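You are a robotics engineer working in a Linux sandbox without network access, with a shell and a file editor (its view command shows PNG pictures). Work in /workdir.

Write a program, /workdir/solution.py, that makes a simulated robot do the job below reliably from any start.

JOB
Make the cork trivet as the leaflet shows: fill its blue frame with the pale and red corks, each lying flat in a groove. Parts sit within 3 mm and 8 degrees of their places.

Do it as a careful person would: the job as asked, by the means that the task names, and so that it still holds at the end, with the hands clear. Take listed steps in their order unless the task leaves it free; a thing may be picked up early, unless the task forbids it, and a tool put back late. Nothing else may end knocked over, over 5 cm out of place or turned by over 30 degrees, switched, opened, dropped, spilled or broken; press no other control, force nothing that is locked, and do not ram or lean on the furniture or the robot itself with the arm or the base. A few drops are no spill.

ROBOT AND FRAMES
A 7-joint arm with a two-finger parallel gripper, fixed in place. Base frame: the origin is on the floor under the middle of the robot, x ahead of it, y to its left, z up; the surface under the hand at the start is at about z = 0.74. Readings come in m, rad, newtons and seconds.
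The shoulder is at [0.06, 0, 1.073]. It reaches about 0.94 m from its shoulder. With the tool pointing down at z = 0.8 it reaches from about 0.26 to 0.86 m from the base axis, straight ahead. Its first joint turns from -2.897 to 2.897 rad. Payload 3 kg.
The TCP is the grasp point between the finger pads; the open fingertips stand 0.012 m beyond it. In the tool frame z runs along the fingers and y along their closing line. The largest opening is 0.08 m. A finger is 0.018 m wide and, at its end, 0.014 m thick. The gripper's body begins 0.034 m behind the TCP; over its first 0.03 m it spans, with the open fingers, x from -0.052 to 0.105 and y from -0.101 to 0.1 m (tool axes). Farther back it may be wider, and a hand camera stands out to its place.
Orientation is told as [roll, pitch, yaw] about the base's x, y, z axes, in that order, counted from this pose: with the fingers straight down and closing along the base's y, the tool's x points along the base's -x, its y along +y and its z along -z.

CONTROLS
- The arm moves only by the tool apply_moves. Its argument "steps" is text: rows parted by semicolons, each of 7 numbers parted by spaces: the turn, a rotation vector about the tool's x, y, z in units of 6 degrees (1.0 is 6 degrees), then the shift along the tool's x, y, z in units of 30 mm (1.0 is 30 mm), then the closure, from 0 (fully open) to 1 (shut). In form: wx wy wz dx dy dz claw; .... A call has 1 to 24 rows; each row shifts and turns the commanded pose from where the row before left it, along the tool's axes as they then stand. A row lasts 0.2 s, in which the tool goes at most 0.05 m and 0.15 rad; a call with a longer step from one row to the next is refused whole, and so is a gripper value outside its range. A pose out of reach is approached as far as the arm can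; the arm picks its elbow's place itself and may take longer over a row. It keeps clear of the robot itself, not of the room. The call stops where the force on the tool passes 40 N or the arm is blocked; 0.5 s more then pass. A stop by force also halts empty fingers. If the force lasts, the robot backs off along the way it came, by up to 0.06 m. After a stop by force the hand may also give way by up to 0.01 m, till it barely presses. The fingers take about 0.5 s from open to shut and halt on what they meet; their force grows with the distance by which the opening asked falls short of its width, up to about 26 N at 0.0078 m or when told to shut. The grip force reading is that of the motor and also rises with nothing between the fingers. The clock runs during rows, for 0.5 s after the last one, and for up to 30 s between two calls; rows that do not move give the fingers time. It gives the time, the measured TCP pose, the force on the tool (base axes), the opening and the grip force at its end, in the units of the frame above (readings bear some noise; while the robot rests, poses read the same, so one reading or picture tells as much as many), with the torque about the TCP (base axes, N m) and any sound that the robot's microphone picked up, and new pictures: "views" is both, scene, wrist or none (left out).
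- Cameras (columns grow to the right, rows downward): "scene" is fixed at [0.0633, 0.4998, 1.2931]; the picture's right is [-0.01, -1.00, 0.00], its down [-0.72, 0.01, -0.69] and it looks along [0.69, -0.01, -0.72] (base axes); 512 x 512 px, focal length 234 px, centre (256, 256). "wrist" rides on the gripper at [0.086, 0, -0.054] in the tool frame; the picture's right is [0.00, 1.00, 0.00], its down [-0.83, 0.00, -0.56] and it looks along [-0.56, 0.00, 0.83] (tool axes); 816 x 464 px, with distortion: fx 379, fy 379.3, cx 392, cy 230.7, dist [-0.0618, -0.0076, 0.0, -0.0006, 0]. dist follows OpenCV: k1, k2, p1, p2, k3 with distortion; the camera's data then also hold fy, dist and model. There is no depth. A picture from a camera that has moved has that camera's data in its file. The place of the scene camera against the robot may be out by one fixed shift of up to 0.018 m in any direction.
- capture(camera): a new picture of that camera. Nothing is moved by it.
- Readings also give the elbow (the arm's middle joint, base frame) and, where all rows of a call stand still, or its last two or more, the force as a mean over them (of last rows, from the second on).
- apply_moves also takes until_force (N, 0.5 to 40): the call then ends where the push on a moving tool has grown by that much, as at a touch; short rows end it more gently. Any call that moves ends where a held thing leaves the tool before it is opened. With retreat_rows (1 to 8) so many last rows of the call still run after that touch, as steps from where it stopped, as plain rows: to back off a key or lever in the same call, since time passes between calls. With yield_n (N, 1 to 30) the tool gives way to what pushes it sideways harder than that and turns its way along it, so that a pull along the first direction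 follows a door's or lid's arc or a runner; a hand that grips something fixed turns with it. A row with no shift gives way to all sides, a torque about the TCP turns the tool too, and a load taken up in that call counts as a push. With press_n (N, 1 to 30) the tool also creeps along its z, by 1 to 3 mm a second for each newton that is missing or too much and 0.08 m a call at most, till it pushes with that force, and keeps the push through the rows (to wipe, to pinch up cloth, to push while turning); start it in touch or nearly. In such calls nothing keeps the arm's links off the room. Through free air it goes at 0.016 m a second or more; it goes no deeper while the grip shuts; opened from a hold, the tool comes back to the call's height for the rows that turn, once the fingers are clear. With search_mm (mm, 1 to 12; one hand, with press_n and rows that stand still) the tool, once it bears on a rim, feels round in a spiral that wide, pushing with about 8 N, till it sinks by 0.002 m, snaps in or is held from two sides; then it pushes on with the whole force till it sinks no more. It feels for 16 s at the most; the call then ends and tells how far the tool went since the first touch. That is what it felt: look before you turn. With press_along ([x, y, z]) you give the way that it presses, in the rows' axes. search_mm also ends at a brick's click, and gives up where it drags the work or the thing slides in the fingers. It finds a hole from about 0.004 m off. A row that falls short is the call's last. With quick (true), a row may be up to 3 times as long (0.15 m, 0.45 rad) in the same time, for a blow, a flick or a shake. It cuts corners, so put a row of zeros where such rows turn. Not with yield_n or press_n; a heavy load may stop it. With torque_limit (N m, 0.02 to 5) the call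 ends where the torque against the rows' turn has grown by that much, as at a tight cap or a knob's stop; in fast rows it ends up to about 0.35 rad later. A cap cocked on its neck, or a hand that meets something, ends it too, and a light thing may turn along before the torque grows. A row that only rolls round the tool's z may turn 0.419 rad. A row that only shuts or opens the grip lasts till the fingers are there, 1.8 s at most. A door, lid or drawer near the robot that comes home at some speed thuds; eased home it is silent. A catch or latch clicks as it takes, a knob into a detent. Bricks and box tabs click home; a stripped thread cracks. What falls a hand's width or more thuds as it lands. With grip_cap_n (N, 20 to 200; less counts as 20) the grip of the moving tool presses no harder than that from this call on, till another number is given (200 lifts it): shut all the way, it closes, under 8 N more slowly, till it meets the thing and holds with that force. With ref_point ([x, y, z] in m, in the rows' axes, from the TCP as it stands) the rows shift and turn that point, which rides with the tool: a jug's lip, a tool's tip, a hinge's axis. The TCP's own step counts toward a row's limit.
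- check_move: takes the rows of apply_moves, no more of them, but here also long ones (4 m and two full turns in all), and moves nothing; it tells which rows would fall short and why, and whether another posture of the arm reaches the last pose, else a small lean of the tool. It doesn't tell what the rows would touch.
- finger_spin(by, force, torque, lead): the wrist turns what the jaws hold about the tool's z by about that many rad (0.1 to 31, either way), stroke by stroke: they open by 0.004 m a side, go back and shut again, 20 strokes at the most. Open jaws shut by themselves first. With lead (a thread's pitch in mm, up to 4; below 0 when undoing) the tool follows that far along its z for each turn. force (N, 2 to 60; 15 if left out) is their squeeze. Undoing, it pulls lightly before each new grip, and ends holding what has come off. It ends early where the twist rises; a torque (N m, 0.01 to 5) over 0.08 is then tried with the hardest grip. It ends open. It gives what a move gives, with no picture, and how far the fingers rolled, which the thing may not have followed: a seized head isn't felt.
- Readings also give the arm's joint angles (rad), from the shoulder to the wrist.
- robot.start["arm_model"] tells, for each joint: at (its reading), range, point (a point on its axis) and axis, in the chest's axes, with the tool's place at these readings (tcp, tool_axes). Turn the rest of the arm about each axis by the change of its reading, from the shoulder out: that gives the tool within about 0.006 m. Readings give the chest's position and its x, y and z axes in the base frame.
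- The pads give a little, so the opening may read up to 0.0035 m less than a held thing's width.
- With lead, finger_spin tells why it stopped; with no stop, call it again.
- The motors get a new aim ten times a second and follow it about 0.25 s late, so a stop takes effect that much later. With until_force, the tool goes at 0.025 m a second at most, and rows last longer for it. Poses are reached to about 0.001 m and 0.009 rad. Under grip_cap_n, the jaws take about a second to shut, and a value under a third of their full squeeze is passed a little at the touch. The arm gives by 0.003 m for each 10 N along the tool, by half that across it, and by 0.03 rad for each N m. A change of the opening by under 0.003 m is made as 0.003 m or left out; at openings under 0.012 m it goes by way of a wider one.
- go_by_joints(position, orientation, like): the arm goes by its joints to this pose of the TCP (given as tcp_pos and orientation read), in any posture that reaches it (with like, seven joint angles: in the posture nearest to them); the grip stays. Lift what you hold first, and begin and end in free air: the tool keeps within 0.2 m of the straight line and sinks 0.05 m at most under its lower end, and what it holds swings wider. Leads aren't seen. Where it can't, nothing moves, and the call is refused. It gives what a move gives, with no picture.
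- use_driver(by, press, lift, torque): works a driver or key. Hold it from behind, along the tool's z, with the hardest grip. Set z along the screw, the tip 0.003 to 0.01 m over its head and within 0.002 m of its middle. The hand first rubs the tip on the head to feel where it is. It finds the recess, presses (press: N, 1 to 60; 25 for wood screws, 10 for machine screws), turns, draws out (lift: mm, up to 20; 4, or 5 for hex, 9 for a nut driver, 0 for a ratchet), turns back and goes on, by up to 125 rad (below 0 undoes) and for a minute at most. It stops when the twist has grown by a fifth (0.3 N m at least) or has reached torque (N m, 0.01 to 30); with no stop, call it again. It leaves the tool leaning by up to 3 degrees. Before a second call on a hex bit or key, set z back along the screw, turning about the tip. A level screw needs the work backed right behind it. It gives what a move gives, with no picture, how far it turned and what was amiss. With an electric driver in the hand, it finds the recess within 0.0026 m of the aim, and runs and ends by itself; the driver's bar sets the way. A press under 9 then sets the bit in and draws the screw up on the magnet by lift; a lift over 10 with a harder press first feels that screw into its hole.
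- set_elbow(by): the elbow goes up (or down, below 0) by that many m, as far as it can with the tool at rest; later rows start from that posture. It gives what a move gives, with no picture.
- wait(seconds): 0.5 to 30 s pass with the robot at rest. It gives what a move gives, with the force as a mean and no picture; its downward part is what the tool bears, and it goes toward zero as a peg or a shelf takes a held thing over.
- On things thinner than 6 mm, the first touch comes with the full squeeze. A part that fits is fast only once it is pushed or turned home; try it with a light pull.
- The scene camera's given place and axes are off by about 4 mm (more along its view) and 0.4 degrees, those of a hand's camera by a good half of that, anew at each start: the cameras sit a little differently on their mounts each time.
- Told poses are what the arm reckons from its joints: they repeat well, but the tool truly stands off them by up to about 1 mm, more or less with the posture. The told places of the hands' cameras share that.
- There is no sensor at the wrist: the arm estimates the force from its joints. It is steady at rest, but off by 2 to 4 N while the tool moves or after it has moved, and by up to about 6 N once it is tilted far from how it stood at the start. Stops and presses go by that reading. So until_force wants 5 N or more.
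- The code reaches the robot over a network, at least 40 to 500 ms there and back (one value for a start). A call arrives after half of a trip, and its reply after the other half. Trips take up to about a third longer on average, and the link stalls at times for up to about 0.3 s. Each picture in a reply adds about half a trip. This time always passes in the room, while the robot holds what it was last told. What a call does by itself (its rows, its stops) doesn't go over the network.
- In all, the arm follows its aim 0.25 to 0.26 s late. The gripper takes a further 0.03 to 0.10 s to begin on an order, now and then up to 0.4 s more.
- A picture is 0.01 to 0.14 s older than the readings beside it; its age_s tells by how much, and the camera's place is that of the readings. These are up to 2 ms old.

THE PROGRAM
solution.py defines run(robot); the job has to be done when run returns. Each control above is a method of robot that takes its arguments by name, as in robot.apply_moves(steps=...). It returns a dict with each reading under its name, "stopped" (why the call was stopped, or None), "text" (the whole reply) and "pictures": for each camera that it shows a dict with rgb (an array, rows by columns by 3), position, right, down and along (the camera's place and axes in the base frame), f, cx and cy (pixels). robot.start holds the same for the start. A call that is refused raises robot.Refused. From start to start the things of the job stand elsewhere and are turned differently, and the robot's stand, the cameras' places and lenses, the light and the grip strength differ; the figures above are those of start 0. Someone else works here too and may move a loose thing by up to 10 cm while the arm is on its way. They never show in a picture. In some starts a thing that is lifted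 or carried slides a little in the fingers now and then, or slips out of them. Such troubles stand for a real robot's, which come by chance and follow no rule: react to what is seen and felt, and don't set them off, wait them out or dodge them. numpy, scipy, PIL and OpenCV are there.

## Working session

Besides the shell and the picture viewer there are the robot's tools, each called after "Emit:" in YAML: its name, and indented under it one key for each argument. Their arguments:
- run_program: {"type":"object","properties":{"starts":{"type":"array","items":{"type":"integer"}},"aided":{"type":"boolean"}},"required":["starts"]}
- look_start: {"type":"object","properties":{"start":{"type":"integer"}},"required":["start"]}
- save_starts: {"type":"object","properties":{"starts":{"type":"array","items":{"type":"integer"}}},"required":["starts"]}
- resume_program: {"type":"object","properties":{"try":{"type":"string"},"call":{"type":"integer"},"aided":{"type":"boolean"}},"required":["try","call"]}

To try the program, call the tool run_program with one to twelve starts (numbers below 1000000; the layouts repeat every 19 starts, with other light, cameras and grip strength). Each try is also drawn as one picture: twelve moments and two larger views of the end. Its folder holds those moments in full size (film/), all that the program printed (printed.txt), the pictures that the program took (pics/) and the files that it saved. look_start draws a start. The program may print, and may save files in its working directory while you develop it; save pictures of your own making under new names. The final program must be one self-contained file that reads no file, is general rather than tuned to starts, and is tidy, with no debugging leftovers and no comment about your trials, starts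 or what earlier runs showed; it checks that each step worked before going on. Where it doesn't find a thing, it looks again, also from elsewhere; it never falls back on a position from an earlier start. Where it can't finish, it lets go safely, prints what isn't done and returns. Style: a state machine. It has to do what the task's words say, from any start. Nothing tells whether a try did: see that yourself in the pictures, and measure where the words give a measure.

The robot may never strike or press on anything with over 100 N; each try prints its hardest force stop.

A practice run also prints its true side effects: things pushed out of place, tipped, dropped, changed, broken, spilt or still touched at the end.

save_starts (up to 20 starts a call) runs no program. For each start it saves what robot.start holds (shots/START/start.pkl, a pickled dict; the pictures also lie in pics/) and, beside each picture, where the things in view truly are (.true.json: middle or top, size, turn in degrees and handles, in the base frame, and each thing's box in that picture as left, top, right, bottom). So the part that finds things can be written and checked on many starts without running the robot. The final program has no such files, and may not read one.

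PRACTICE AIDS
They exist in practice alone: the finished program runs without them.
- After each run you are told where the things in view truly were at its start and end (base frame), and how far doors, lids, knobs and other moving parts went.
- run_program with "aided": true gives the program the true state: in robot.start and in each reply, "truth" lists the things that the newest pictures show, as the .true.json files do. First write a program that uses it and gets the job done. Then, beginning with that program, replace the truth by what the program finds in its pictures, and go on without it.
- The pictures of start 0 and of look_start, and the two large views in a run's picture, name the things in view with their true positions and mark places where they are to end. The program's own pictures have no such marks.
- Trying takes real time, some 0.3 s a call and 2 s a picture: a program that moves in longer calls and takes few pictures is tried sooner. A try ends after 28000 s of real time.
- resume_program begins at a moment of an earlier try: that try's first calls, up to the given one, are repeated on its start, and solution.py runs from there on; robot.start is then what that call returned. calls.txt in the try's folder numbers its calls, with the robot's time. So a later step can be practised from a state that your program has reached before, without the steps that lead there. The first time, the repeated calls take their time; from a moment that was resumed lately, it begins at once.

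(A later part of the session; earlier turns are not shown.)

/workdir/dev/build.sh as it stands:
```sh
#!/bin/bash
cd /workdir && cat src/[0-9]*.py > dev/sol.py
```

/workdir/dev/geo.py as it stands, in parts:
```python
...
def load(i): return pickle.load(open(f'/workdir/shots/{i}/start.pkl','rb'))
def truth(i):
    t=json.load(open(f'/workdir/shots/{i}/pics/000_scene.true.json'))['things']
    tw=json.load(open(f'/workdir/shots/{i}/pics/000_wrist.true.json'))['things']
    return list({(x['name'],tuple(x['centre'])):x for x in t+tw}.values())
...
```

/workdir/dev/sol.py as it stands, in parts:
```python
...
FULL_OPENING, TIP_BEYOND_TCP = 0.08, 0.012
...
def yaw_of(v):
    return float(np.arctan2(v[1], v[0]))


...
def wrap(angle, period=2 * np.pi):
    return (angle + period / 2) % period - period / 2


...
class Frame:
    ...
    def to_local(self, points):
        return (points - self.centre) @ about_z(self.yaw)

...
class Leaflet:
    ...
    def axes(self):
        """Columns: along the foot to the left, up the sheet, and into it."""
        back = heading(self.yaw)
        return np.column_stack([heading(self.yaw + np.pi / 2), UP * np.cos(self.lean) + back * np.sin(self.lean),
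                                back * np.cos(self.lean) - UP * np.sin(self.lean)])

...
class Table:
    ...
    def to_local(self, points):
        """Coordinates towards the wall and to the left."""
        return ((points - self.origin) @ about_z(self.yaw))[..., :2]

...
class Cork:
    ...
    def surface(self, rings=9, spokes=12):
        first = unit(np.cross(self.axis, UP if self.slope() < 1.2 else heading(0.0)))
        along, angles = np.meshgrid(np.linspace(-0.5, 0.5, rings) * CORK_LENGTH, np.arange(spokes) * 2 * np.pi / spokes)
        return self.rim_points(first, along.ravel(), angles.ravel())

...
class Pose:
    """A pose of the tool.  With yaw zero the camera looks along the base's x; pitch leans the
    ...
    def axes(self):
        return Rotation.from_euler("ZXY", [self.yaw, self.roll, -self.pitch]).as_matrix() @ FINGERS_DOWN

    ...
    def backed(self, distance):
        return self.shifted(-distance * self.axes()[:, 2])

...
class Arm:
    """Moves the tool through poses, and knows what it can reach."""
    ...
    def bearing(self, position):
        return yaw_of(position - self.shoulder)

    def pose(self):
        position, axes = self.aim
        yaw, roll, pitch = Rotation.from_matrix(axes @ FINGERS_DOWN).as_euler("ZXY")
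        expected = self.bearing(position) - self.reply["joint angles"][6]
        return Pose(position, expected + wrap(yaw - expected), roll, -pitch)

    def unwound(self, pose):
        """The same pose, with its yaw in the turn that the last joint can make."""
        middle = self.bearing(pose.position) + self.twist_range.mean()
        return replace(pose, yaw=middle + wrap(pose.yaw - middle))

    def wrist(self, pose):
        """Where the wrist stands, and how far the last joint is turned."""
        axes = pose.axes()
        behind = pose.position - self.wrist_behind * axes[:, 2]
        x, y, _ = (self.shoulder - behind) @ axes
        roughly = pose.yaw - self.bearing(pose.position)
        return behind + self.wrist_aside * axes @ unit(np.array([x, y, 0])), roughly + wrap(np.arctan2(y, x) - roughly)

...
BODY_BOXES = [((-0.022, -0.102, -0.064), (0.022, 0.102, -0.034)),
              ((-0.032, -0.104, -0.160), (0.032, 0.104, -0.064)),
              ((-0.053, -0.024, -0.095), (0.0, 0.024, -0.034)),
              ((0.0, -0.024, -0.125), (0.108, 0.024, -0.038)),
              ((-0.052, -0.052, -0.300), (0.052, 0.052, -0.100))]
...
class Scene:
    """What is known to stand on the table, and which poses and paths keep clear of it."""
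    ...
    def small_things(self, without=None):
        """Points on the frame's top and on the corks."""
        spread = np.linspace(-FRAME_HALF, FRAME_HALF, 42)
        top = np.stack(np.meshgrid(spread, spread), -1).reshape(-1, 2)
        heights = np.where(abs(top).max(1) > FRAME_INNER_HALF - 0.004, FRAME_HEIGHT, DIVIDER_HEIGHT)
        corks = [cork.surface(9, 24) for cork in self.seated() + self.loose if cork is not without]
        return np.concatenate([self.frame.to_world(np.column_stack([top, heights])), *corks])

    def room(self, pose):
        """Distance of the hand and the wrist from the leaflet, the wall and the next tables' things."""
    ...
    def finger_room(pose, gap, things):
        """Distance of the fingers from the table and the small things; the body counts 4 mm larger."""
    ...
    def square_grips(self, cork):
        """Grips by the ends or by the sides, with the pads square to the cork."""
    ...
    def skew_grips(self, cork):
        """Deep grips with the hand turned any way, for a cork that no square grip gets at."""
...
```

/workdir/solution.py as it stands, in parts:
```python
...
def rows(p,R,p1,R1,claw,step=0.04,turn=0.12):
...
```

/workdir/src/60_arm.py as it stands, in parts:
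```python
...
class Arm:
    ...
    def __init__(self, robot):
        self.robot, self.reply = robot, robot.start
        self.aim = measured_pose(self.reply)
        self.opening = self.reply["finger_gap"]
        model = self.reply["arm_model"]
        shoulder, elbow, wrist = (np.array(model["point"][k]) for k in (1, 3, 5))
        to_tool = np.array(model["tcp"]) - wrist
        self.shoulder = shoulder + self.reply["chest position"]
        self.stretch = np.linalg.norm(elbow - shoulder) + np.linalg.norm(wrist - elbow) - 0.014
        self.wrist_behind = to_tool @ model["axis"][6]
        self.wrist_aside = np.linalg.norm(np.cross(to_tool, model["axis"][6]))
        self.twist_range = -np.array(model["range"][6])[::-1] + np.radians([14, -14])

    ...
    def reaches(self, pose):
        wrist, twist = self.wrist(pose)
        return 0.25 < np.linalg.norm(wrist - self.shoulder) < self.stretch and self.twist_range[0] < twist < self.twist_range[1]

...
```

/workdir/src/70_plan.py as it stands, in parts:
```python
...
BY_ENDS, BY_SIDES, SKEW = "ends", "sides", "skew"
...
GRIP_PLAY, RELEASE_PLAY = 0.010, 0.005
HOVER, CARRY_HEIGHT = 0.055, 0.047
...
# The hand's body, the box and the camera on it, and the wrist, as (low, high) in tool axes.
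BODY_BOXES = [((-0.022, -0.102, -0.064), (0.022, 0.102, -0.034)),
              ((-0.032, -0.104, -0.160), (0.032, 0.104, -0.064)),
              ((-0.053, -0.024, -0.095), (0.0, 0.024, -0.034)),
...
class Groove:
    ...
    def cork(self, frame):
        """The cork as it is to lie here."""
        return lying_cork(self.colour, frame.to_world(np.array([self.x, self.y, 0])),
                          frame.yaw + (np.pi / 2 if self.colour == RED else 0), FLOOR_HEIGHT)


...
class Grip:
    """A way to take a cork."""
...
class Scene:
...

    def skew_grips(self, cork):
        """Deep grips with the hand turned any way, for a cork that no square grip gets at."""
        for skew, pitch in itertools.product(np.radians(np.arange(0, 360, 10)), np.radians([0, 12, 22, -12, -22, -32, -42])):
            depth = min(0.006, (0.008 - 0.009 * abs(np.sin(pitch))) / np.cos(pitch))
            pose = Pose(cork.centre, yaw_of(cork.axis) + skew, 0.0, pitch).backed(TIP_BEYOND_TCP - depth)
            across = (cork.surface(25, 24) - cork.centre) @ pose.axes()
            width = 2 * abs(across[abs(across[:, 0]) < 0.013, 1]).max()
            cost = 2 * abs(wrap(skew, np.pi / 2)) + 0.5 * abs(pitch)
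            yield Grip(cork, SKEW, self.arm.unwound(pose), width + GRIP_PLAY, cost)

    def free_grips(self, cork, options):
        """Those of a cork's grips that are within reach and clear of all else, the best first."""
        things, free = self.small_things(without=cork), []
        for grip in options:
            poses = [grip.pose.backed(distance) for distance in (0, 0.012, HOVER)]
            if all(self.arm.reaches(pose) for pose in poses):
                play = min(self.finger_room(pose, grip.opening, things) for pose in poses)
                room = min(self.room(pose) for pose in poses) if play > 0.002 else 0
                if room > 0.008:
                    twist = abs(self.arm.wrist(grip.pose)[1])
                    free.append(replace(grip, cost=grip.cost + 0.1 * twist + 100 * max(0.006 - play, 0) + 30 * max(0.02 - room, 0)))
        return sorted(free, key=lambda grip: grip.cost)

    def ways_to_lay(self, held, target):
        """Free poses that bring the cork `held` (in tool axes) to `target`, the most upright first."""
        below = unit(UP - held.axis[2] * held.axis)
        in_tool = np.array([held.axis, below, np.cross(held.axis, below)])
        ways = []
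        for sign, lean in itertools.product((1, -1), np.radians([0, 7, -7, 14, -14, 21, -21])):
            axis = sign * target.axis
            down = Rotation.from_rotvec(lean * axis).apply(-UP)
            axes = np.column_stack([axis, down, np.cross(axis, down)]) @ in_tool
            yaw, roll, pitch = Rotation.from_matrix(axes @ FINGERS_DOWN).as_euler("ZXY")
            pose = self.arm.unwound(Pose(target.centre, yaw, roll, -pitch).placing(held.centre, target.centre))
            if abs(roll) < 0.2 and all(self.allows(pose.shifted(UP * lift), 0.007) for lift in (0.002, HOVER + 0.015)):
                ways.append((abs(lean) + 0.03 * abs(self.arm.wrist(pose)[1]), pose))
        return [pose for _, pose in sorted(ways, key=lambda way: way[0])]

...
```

View /workdir/start0/pics/000_scene.png

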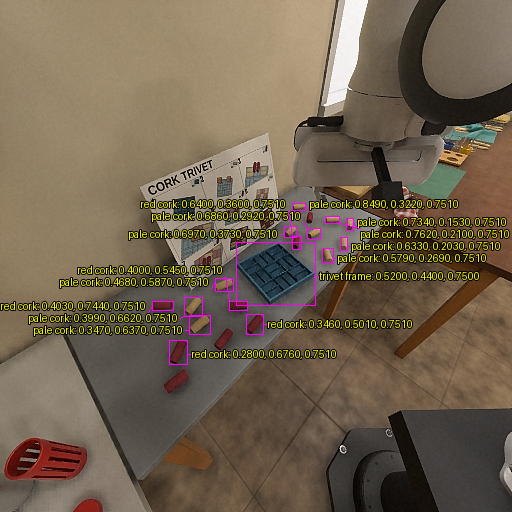

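```bash
cd /workdir && dev/build.sh && cat > dev/t_x.py <<'EOF'
import sys,glob,time; sys.path.insert(0,'/workdir/dev')
from geo import *
import sol as S
D=pickle.load(open('/workdir/dev/survey.pkl','rb'));C=pickle.load(open('/workdir/dev/corks.pkl','rb'))
class Rb: pass
for st,loc in ((0,(.02,-.32)),(2,(.01,.263)),(6,(.008,-.291)),(9,(.012,-.304))):
    cam,f,lf,tb=D[st];rb=Rb();rb.start=load(st);arm=S.Arm(rb)
    sc=S.Scene(arm,f,lf,tb)
    c=min(C[st],key=lambda c:np.linalg.norm(tb.to_local(c.centre)-tb.to_local(lf.foot)-loc))
    sc.loose=[c]
    print(st,c.centre.round(3),'table yaw',np.degrees(tb.yaw).round(),'bearing',np.degrees(arm.bearing(c.centre)).round(),'cork yaw',np.degrees(S.yaw_of(c.axis)).round(),'stretch',arm.stretch.round(3),arm.twist_range.round(2),'wall',(tb.high[0]-tb.to_local(c.centre)[0]).round(3),'right end',(tb.to_local(c.centre)[1]-tb.low[1]).round(3))
    th=sc.small_things(without=c);rows=[]
    for g in [*sc.square_grips(c),*sc.skew_grips(c)]:
        P=[g.pose.backed(d) for d in (0,.012,S.HOVER)]
        reach=min(arm.stretch-np.linalg.norm(arm.wrist(p)[0]-arm.shoulder) for p in P)
        tw=arm.wrist(g.pose)[1]
        play=min(sc.finger_room(p,g.opening,th) for p in P);room=min(sc.room(p) for p in P)
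        rows.append((min(reach,play-.002,room-.008,.1*(tw-arm.twist_range[0]),.1*(arm.twist_range[1]-tw)),g.kind,np.degrees(S.wrap(g.pose.yaw-arm.bearing(c.centre))),np.degrees(S.wrap(g.pose.yaw-S.yaw_of(c.axis),np.pi)),np.degrees(g.pose.pitch),reach*1e3,play*1e3,room*1e3,tw))
    for r in sorted(rows,reverse=True)[:6]: print('   %.4f %s yaw-b %.0f skew %.0f pitch %.0f reach %.0f play %.1f room %.0f tw %.2f'%r)
m=load(0)['arm_model'];print({k:np.round(v,3).tolist() for k,v in m.items()})
EOF
python3 dev/t_x.py
```

```text
0 [0.85  0.322 0.751] table yaw 45.0 bearing 22.0 cork yaw 112.0 stretch 0.705 [-1.83  3.4 ] wall 0.112 right end 0.169
   -0.0005 skew yaw-b -170 skew -80 pitch -32 reach 14 play 3.0 room 8 tw 3.41
   -0.0043 skew yaw-b -130 skew -40 pitch -42 reach -4 play 3.0 room 36 tw -1.86
   -0.0043 skew yaw-b 10 skew -80 pitch 22 reach -4 play 3.0 room 8 tw 0.22
   -0.0043 skew yaw-b -170 skew -80 pitch -22 reach -4 play 3.0 room 8 tw 3.36
   -0.0048 ends yaw-b -0 skew -90 pitch 22 reach 2 play 12.3 room 3 tw -0.00
   -0.0048 ends yaw-b 180 skew 90 pitch -22 reach 2 play 12.3 room 3 tw 3.14
2 [0.49  0.584 0.751] table yaw 45.0 bearing 54.0 cork yaw 139.0 stretch 0.705 [-1.83  3.4 ] wall 0.131 right end 0.659
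   0.0013 skew yaw-b -95 skew 0 pitch 12 reach 53 play 3.3 room 9 tw -1.74
   0.0010 skew yaw-b -45 skew 50 pitch 22 reach 102 play 3.0 room 11 tw -0.96
   0.0010 skew yaw-b -55 skew 40 pitch 22 reach 94 play 3.0 room 12 tw -1.15
   0.0010 skew yaw-b -65 skew 30 pitch 22 reach 83 play 3.0 room 12 tw -1.32
   0.0010 skew yaw-b -75 skew 20 pitch 22 reach 72 play 3.0 room 16 tw -1.49
   0.0010 skew yaw-b -85 skew 10 pitch 22 reach 59 play 3.0 room 18 tw -1.65
6 [0.882 0.279 0.751] table yaw 45.0 bearing 19.0 cork yaw 99.0 stretch 0.705 [-1.83  3.4 ] wall 0.119 right end 0.166
   -0.0106 skew yaw-b -170 skew -70 pitch -42 reach 11 play 3.0 room -3 tw 3.49
   -0.0138 skew yaw-b -170 skew -70 pitch -32 reach -0 play 3.0 room -6 tw 3.41
   -0.0190 skew yaw-b -130 skew -30 pitch -42 reach -19 play 3.0 room 30 tw -1.86
   -0.0195 skew yaw-b 10 skew -70 pitch 22 reach -19 play 3.0 room -11 tw 0.22
   -0.0195 skew yaw-b -170 skew -70 pitch -22 reach -19 play 3.0 room -11 tw 3.36
   -0.0203 skew yaw-b -180 skew -80 pitch -42 reach 12 play 3.0 room -12 tw 3.14
9 [0.888 0.217 0.751] table yaw 45.0 bearing 15.0 cork yaw 140.0 stretch 0.705 [-1.83  3.4 ] wall 0.107 right end 0.166
   -0.0103 skew yaw-b -135 skew -80 pitch -42 reach -1 play 3.0 room 40 tw -1.94
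   -0.0122 skew yaw-b 25 skew 80 pitch 22 reach -12 play 3.0 room -2 tw 0.55
   -0.0130 ends yaw-b 35 skew -90 pitch 22 reach -13 play 12.3 room 18 tw 0.75
   -0.0145 skew yaw-b -165 skew 70 pitch -32 reach 10 play 3.0 room -7 tw 3.54
   -0.0156 skew yaw-b -125 skew -70 pitch -42 reach -16 play 3.0 room 38 tw -1.78
   -0.0160 skew yaw-b 15 skew 70 pitch 22 reach -8 play 3.0 room -8 tw 0.34Traceback (most recent call last):
  File "/workdir/dev/t_x.py", line 20, in <module>
    m=load(0)['arm_model'];print({k:np.round(v,3).tolist() for k,v in m.items()})
                                    ~~~~~~~~^^^^^
    return _wrapfunc(a, 'round', decimals=decimals, out=out)
    return _wrapit(obj, method, *args, **kwds)
    result = getattr(arr, method)(*args, **kwds)
numpy._core._exceptions._UFuncOutputCastingError: Cannot cast ufunc 'multiply' output from dtype('float64') to dtype('bool') with casting rule 'same_kind'
```

```bash
cd /workdir && cat > dev/t_x.py <<'EOF'
import sys,glob,time,itertools; sys.path.insert(0,'/workdir/dev')
from geo import *
import sol as S
D=pickle.load(open('/workdir/dev/survey.pkl','rb'));C=pickle.load(open('/workdir/dev/corks.pkl','rb'))
class Rb: pass
m=load(0)['arm_model'];print({k:(np.round(v,3).tolist() if not isinstance(v,str) and k!='names' else v) for k,v in m.items() if k in('at','range','point','axis','tcp')})
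S.BODY_BOXES[1]=((-0.032,-0.06,-0.160),(0.032,0.06,-0.064));S.BODY_BOXES[0]=((-0.022,-0.102,-0.1),(0.022,0.102,-0.034))
for st,loc in ((0,(.02,-.32)),(6,(.008,-.291)),(9,(.012,-.304))):
    cam,f,lf,tb=D[st];rb=Rb();rb.start=load(st);arm=S.Arm(rb)
    arm.stretch+=.008;arm.twist_range+=np.radians([-8,8])
    sc=S.Scene(arm,f,lf,tb)
    c=min(C[st],key=lambda c:np.linalg.norm(tb.to_local(c.centre)-tb.to_local(lf.foot)-loc))
    sc.loose=[c];pts=c.surface(25,36)-c.centre
    print(st,c.centre.round(3),'bearing',np.degrees(arm.bearing(c.centre)).round(),'cork yaw',np.degrees(S.yaw_of(c.axis)).round())
    rows=[];none=np.zeros((0,3))
    for yaw,pitch,roll in itertools.product(range(0,360,5),(18,22,25,28,31,-22,-28,-34,-38,-42,-46),range(-20,21,4)):
        p=arm.unwound(S.Pose(c.centre,*np.radians([yaw,roll,pitch])))
        if arm.stretch-np.linalg.norm(arm.wrist(p.backed(.01))[0]-arm.shoulder)<-.01: continue
        L=pts@p.axes();inx=abs(L[:,0])<.009;w=np.ptp(L[inx,1]);op=2*abs(L[abs(L[:,0])<.012,1]).max()+.008
        p0=p.backed(.006);play=sc.finger_room(p0,op,none);b=.006+max(0,.002-play)/abs(p.axes()[2,2]);p=p.backed(b)
        cl=inx&(L[:,2]<.012-b-.001)
        if cl.sum()<10 or np.ptp(L[cl,1])<w-.001: continue
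        P=[p.backed(d) for d in (0,.03)]
        reach=min(arm.stretch-np.linalg.norm(arm.wrist(q)[0]-arm.shoulder) for q in P);tw=arm.wrist(p)[1]
        room=min(sc.room(q) for q in P)
        rows.append((min(reach,room-.008,.1*(tw-arm.twist_range[0]),.1*(arm.twist_range[1]-tw)),np.degrees(S.wrap(p.yaw-arm.bearing(c.centre))),np.degrees(S.wrap(p.yaw-S.yaw_of(c.axis),np.pi)),pitch,roll,reach*1e3,(.012-b)*1e3,room*1e3,tw))
    print(sum(r[0]>0 for r in rows))
    for r in sorted(rows,reverse=True)[:10]: print('   %.4f yaw-b %.0f skew %.0f pitch %.0f roll %.0f reach %.0f depth %.1f room %.0f tw %.2f'%r)
EOF
python3 dev/t_x.py
```

```text
{'at': [0.777, -0.185, 0.001, 2.296, 0.0, 1.03, 0.778], 'range': [[-2.862, 2.862], [-1.728, 1.728], [-2.862, 2.862], [0.105, 3.037], [-2.862, 2.862], [-0.576, 3.124], [-3.648, 2.077]], 'point': [[0.06, 0.0, 0.0], [0.06, 0.0, 0.0], [0.019, -0.041, 0.311], [0.076, 0.016, 0.326], [0.341, 0.277, 0.199], [0.341, 0.277, 0.199], [0.404, 0.339, 0.092]], 'axis': [[0.0, 0.0, 1.0], [-0.701, 0.713, 0.0], [-0.131, -0.129, 0.983], [-0.702, 0.712, -0.0], [0.611, 0.602, -0.515], [-0.702, 0.712, 0.0], [0.0, 0.0, -1.0]], 'tcp': [0.404, 0.339, -0.008]}
0 [0.85  0.322 0.751] bearing 22.0 cork yaw 112.0
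70
   0.0141 yaw-b 33 skew -57 pitch 25 roll -8 reach 14 depth -1.0 room 23 tw 0.70
   0.0124 yaw-b 28 skew -62 pitch 28 roll 0 reach 12 depth -1.8 room 22 tw 0.66
   0.0121 yaw-b 38 skew -52 pitch 25 roll -8 reach 12 depth -0.9 room 32 tw 0.82
   0.0088 yaw-b 33 skew -57 pitch 22 roll -8 reach 9 depth -0.5 room 21 tw 0.67
   0.0078 yaw-b -27 skew 63 pitch 18 roll 12 reach 8 depth -3.2 room 19 tw -0.48
   0.0077 yaw-b 13 skew -77 pitch 25 roll 8 reach 8 depth -1.0 room 18 tw 0.35
   0.0072 yaw-b 38 skew -52 pitch 22 roll -8 reach 7 depth -0.5 room 29 tw 0.78
   0.0071 yaw-b 23 skew -67 pitch 28 roll 0 reach 15 depth -1.8 room 15 tw 0.55
   0.0071 yaw-b 33 skew -57 pitch 25 roll -4 reach 7 depth 2.3 room 23 tw 0.72
   0.0066 yaw-b 28 skew -62 pitch 25 roll -4 reach 9 depth 2.3 room 15 tw 0.61
6 [0.882 0.279 0.751] bearing 19.0 cork yaw 99.0
0
   -0.0010 yaw-b 21 skew -59 pitch 28 roll 0 reach 1 depth -1.8 room 7 tw 0.51
   -0.0012 yaw-b 26 skew -54 pitch 25 roll -8 reach 1 depth -1.0 room 7 tw 0.55
   -0.0045 yaw-b 26 skew -54 pitch 22 roll -8 reach -4 depth -0.5 room 4 tw 0.52
   -0.0047 yaw-b 26 skew -54 pitch 25 roll -4 reach -5 depth 2.4 room 7 tw 0.57
   -0.0048 yaw-b -169 skew -69 pitch -46 roll 0 reach 24 depth -1.7 room 3 tw 3.58
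   -0.0054 yaw-b -164 skew -64 pitch -38 roll 4 reach 18 depth 0.5 room 4 tw 3.60
   -0.0055 yaw-b 31 skew -49 pitch 22 roll -8 reach -5 depth -0.4 room 11 tw 0.63
   -0.0059 yaw-b -169 skew -69 pitch -42 roll -4 reach 20 depth -0.1 room 2 tw 3.56
   -0.0060 yaw-b -159 skew -59 pitch -28 roll 8 reach 8 depth -1.5 room 2 tw 3.60
   -0.0068 yaw-b 31 skew -49 pitch 25 roll -4 reach -7 depth 2.4 room 14 tw 0.68
9 [0.888 0.217 0.751] bearing 15.0 cork yaw 140.0
34
   0.0149 yaw-b 40 skew -85 pitch 28 roll -8 reach 15 depth -5.5 room 28 tw 0.91
   0.0140 yaw-b -135 skew -80 pitch -46 roll 4 reach 19 depth -4.1 room 41 tw -1.83
   0.0130 yaw-b 35 skew -90 pitch 31 roll 0 reach 13 depth -9.1 room 29 tw 0.85
   0.0117 yaw-b -130 skew -75 pitch -38 roll 8 reach 14 depth -3.4 room 41 tw -1.86
   0.0110 yaw-b 35 skew -90 pitch 28 roll -4 reach 11 depth -3.6 room 21 tw 0.81
   0.0105 yaw-b -135 skew -80 pitch -46 roll 0 reach 13 depth -1.7 room 41 tw -1.87
   0.0098 yaw-b 45 skew -80 pitch 22 roll -12 reach 10 depth -3.8 room 28 tw 0.93
   0.0095 yaw-b -135 skew -80 pitch -42 roll 8 reach 22 depth -4.2 room 40 tw -1.88
   0.0083 yaw-b -130 skew -75 pitch -42 roll 4 reach 8 depth -0.1 room 41 tw -1.82
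   0.0080 yaw-b 40 skew -85 pitch 25 roll -8 reach 8 depth -0.9 room 23 tw 0.87
```

```bash
cd /workdir && df -h . | tail -1; ls -la runs/006_start0 runs/006_start0/pics | head -50; cat runs/006_start0/calls.txt | cut -c1-200; python3 - <<'EOF'
import pickle,cv2,numpy as np,glob
L=pickle.load(open('/workdir/runs/006_start0/log.pkl','rb'))
f=sorted(glob.glob('/workdir/runs/006_start0/pics/*wrist.png'));print(f)
print(abs(cv2.imread(f[-1])[...,::-1].astype(int)-L[-1]['pictures']['wrist']['rgb']).max())
print(L[-1]['text'][:1500]);print(L[-1]['truth'][:2])
EOF
```

```text
/dev/vda        252G  1.8G   80G   3% /
runs/006_start0:
total 10568
drwxr-xr-x  4 agent agent    4096 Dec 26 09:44 .
drwxr-xr-x 17 agent agent    4096 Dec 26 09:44 ..
-rw-r--r--  1 agent agent     143 Jan  1  1970 calls.txt
drwxr-xr-x  2 agent agent    4096 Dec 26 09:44 film
-rw-r--r--  1 agent agent  875982 Jan  1  1970 film.png
-rw-r--r--  1 agent agent 9904951 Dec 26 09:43 log.pkl
drwxr-xr-x  2 agent agent    4096 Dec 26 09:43 pics
-rw-r--r--  1 agent agent       0 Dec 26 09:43 printed.txt
-rw-r--r--  1 agent agent   15191 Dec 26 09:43 solution.py

runs/006_start0/pics:
total 4080
drwxr-xr-x 2 agent agent   4096 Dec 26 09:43 .
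drwxr-xr-x 4 agent agent   4096 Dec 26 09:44 ..
-rw-r--r-- 1 agent agent    196 Jan  1  1970 000_scene.json
-rw-r--r-- 1 agent agent 405318 Jan  1  1970 000_scene.png
-rw-r--r-- 1 agent agent    274 Jan  1  1970 000_wrist.json
-rw-r--r-- 1 agent agent 484045 Jan  1  1970 000_wrist.png
-rw-r--r-- 1 agent agent    274 Jan  1  1970 001_wrist.json
-rw-r--r-- 1 agent agent 451928 Jan  1  1970 001_wrist.png
-rw-r--r-- 1 agent agent    275 Jan  1  1970 002_wrist.json
-rw-r--r-- 1 agent agent 449953 Jan  1  1970 002_wrist.png
-rw-r--r-- 1 agent agent    273 Jan  1  1970 003_wrist.json
-rw-r--r-- 1 agent agent 463104 Jan  1  1970 003_wrist.png
-rw-r--r-- 1 agent agent    276 Jan  1  1970 005_wrist.json
-rw-r--r-- 1 agent agent 495656 Jan  1  1970 005_wrist.png
-rw-r--r-- 1 agent agent    276 Jan  1  1970 006_wrist.json
-rw-r--r-- 1 agent agent 432754 Jan  1  1970 006_wrist.png
-rw-r--r-- 1 agent agent    278 Jan  1  1970 008_wrist.json
-rw-r--r-- 1 agent agent 479282 Jan  1  1970 008_wrist.png
-rw-r--r-- 1 agent agent    276 Jan  1  1970 009_wrist.json
-rw-r--r-- 1 agent agent 448998 Jan  1  1970 009_wrist.png
1 2.2 s apply_moves
2 3.9 s apply_moves
3 5.8 s apply_moves
4 8.8 s apply_moves
5 11.8 s apply_moves
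6 14.8 s apply_moves
7 18.0 s apply_moves
['/workdir/runs/006_start0/pics/000_wrist.png', '/workdir/runs/006_start0/pics/001_wrist.png', '/workdir/runs/006_start0/pics/002_wrist.png', '/workdir/runs/006_start0/pics/003_wrist.png', '/workdir/runs/006_start0/pics/005_wrist.png', '/workdir/runs/006_start0/pics/006_wrist.png', '/workdir/runs/006_start0/pics/008_wrist.png', '/workdir/runs/006_start0/pics/009_wrist.png']
0
time_s: 18.0
tcp_pos: [0.2743, 0.5815, 1.0369]
orientation: [-0.002, -0.002, 0.736]
ft_force: [0.6, 1.3, 0.6]
ft_torque: [-0.06, 0.16, 0.01]
finger_gap: 0.08
grasp_force: 0.1
joint angles: [0.969, 0.253, 0.271, 1.838, -0.08, 1.059, 0.534]
elbow: [0.1301, 0.1411, 1.3591]
joints allow a turn about the tool's z of: [1.571, -4.712]
chest position: [-0.0001, -0.0001, 1.073]
chest axes: [[1.0, 0.0001, 0.0], [-0.0001, 1.0, 0.0], [0.0, 0.0, 1.0]]
[{'name': 'trivet frame', 'centre': [0.52, 0.44, 0.75], 'size': [0.166, 0.166, 0.02], 'yaw': -55.0, 'tilt': 0, 'foot_top_z': [0.74, 0.76]}, {'name': 'pale cork', 'centre': [0.697, 0.373, 0.751], 'size': [0.022, 0.022, 0.047], 'yaw': 50.0, 'tilt': 90, 'foot_top_z': [0.74, 0.762]}]
```

```bash
cd /workdir && python3 - <<'EOF'
import re
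def sub(path,a,b,n=1):
    s=open(path).read();assert s.count(a)>=1,(path,a);open(path,'w').write(s.replace(a,b) if n==0 else s.replace(a,b,n))
sub('src/60_arm.py',"np.linalg.norm(wrist - elbow) - 0.014","np.linalg.norm(wrist - elbow) - 0.006")
sub('src/60_arm.py',"np.radians([14, -14])","np.radians([9, -9])")
sub('src/70_plan.py',"""((-0.022, -0.102, -0.064), (0.022, 0.102, -0.034)),
              ((-0.032, -0.104, -0.160), (0.032, 0.104, -0.064)),""","""((-0.022, -0.102, -0.100), (0.022, 0.102, -0.034)),
              ((-0.032, -0.070, -0.160), (0.032, 0.070, -0.064)),""")
s=open('src/70_plan.py').read()
a=s.index("    def skew_grips(self, cork):");b=s.index("    def ways_to_lay(")
s=s[:a]+'''    def skew_grips(self, cork):
        """Deep grips with the hand turned any way, for a cork that no square grip gets at."""
        surface, nothing = cork.surface(25, 36), np.zeros((0, 3))
        ways = itertools.product(np.radians(np.arange(0, 360, 7.5)), np.radians([0, 8, -8]),
                                 np.radians([0, 12, 22, 27, -12, -22, -32, -42]), (0, 0.008, -0.008))
        costed = [(2 * abs(wrap(skew, np.pi / 2)) + 3 * abs(roll) + 0.5 * abs(pitch) + 50 * abs(offset), skew, roll, pitch, offset)
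                  for skew, roll, pitch, offset in ways]
        for cost, skew, roll, pitch, offset in sorted(costed):
            pose = Pose(cork.centre + offset * cork.axis, yaw_of(cork.axis) + skew, roll, pitch).backed(TIP_BEYOND_TCP / 2)
            pose = self.arm.unwound(pose)
            if not self.arm.reaches(pose.backed(0.008)):
                continue
            x, y, z = ((surface - pose.position) @ pose.axes()).T
            opening = 2 * abs(y[abs(x) < 0.012]).max() + GRIP_PLAY
            rise = max(0.0025 - self.finger_room(pose, opening, nothing), 0) / -pose.axes()[2, 2]
            between = abs(x) < 0.009
            covered = between & (z + rise < TIP_BEYOND_TCP - 0.001)
            if covered.sum() > 10 and np.ptp(y[covered]) > np.ptp(y[between]) - 0.001:
                yield Grip(cork, SKEW, pose.backed(rise), opening, cost)

    def free_grips(self, cork, options, enough=12):
        """Those of a cork's grips that are within reach and clear of all else, the best first."""
        things, free = self.small_things(without=cork), []
        for grip in options:
            poses = [grip.pose.backed(distance) for distance in (0, 0.012, HOVER)]
            if all(self.arm.reaches(pose) for pose in poses):
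                play = min(self.finger_room(pose, grip.opening, things) for pose in poses)
                room = min(self.room(pose) for pose in poses) if play > 0.002 else 0
                if room > 0.007:
                    twist = abs(self.arm.wrist(grip.pose)[1])
                    free.append(replace(grip, cost=grip.cost + 0.1 * twist + 100 * max(0.006 - play, 0) + 30 * max(0.02 - room, 0)))
                    if len(free) == enough:
                        break
        return sorted(free, key=lambda grip: grip.cost)

'''+s[b:]
open('src/70_plan.py','w').write(s)
EOF
dev/build.sh; python3 dev/t_plan.py; python3 - <<'EOF'
import sys; sys.path.insert(0,'/workdir/dev')
from geo import *
for i in range(19):
    s=load(i);f=[t for t in truth(i) if 'frame' in t['name']][0]
    print(i,np.round(s['tcp_pos'],2),np.round(s['orientation'],2),f['centre'],np.linalg.norm(np.subtract(f['centre'],s['tcp_pos'])[:2]).round(2),max(round(float(np.hypot(t['centre'][0]-.06,t['centre'][1])),2) for t in truth(i)),min(round(float(np.hypot(t['centre'][0]-.06,t['centre'][1])),2) for t in truth(i)))
EOF
```

```text
0 Ee Ee Ee be Ss Ss be be be be be be be be be bK-90/-22/10 be be22  6.7
1 Ee Ee Ee Ee Ss Ss be be be be be be be12 be12 be22 bK-90/27/8 bs bs-10  9.7
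2 Ss Ss be be be be be be22 be Ee be be bs bs-10 bK0/-42/17 bK60/-42/17 be be12  23.9
3 Ee be Ee be Ss be be be12 be be be be bs be bs bs be be  7.3
4 Ee Ee Ee Ee Ss Ss be be be be be be be be be12 bs-10 be be12  8.0
5 be be Ss Ss be be be be be be Ee be be be be12 be22 be be12  9.5
6 Ss Ss be be be be be be be Ee be be Ss SR bK0/27/23 bX[ 0.008 -0.291],-36,r0.87 be12 bK-75/-42/8  7.2
7 Ee be Ee be Ss Ss be be be be be be be12 be12 bs-10 bs-10 be be  8.3
8 Ee Ee Ee be Ss Ss be be be be be be be be12 be12 be be be  7.9
9 Ee be be be be be be be be be be be be be12 bs bK90/27/19 be be  7.2
0 [0.4  0.34 1.06] [0. 0. 0.] [0.52, 0.44, 0.75] 0.15 0.85 0.58
1 [0.43 0.22 1.04] [ 0.  0. -0.] [0.545, 0.394, 0.75] 0.21 0.85 0.49
2 [0.48 0.08 1.  ] [0. 0. 0.] [0.485, 0.378, 0.75] 0.3 0.82 0.51
3 [0.36 0.32 1.03] [0. 0. 0.] [0.582, 0.238, 0.75] 0.24 0.8 0.46
4 [0.36 0.33 1.05] [0. 0. 0.] [0.443, 0.398, 0.75] 0.11 0.77 0.5
5 [0.23 0.5  0.99] [-0.  0.  0.] [0.565, 0.267, 0.75] 0.4 0.82 0.46
6 [0.25 0.36 1.  ] [0. 0. 0.] [0.564, 0.412, 0.75] 0.32 0.88 0.58
7 [0.22 0.4  0.98] [0. 0. 0.] [0.513, 0.372, 0.75] 0.29 0.8 0.54
8 [ 0.47 -0.1   1.01] [0. 0. 0.] [0.483, 0.363, 0.75] 0.46 0.82 0.49
9 [0.44 0.21 1.02] [0. 0. 0.] [0.547, 0.337, 0.75] 0.17 0.86 0.54
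10 [0.23 0.33 0.98] [0. 0. 0.] [0.554, 0.352, 0.75] 0.32 0.88 0.54
11 [0.15 0.4  1.02] [0. 0. 0.] [0.61, 0.307, 0.75] 0.47 0.85 0.51
12 [0.27 0.41 1.01] [0. 0. 0.] [0.549, 0.406, 0.75] 0.28 0.88 0.59
13 [0.44 0.02 1.07] [0. 0. 0.] [0.497, 0.368, 0.75] 0.36 0.84 0.54
14 [0.51 0.01 1.01] [0. 0. 0.] [0.583, 0.292, 0.75] 0.29 0.86 0.54
15 [0.34 0.34 1.07] [ 0.  0. -0.] [0.487, 0.415, 0.75] 0.16 0.84 0.54
16 [0.51 0.09 1.  ] [0. 0. 0.] [0.49, 0.335, 0.75] 0.25 0.76 0.5
17 [ 0.43 -0.14  1.08] [ 0. -0.  0.] [0.545, 0.289, 0.75] 0.44 0.84 0.47
18 [0.41 0.02 1.08] [0. 0. 0.] [0.589, 0.329, 0.75] 0.35 0.85 0.49
```

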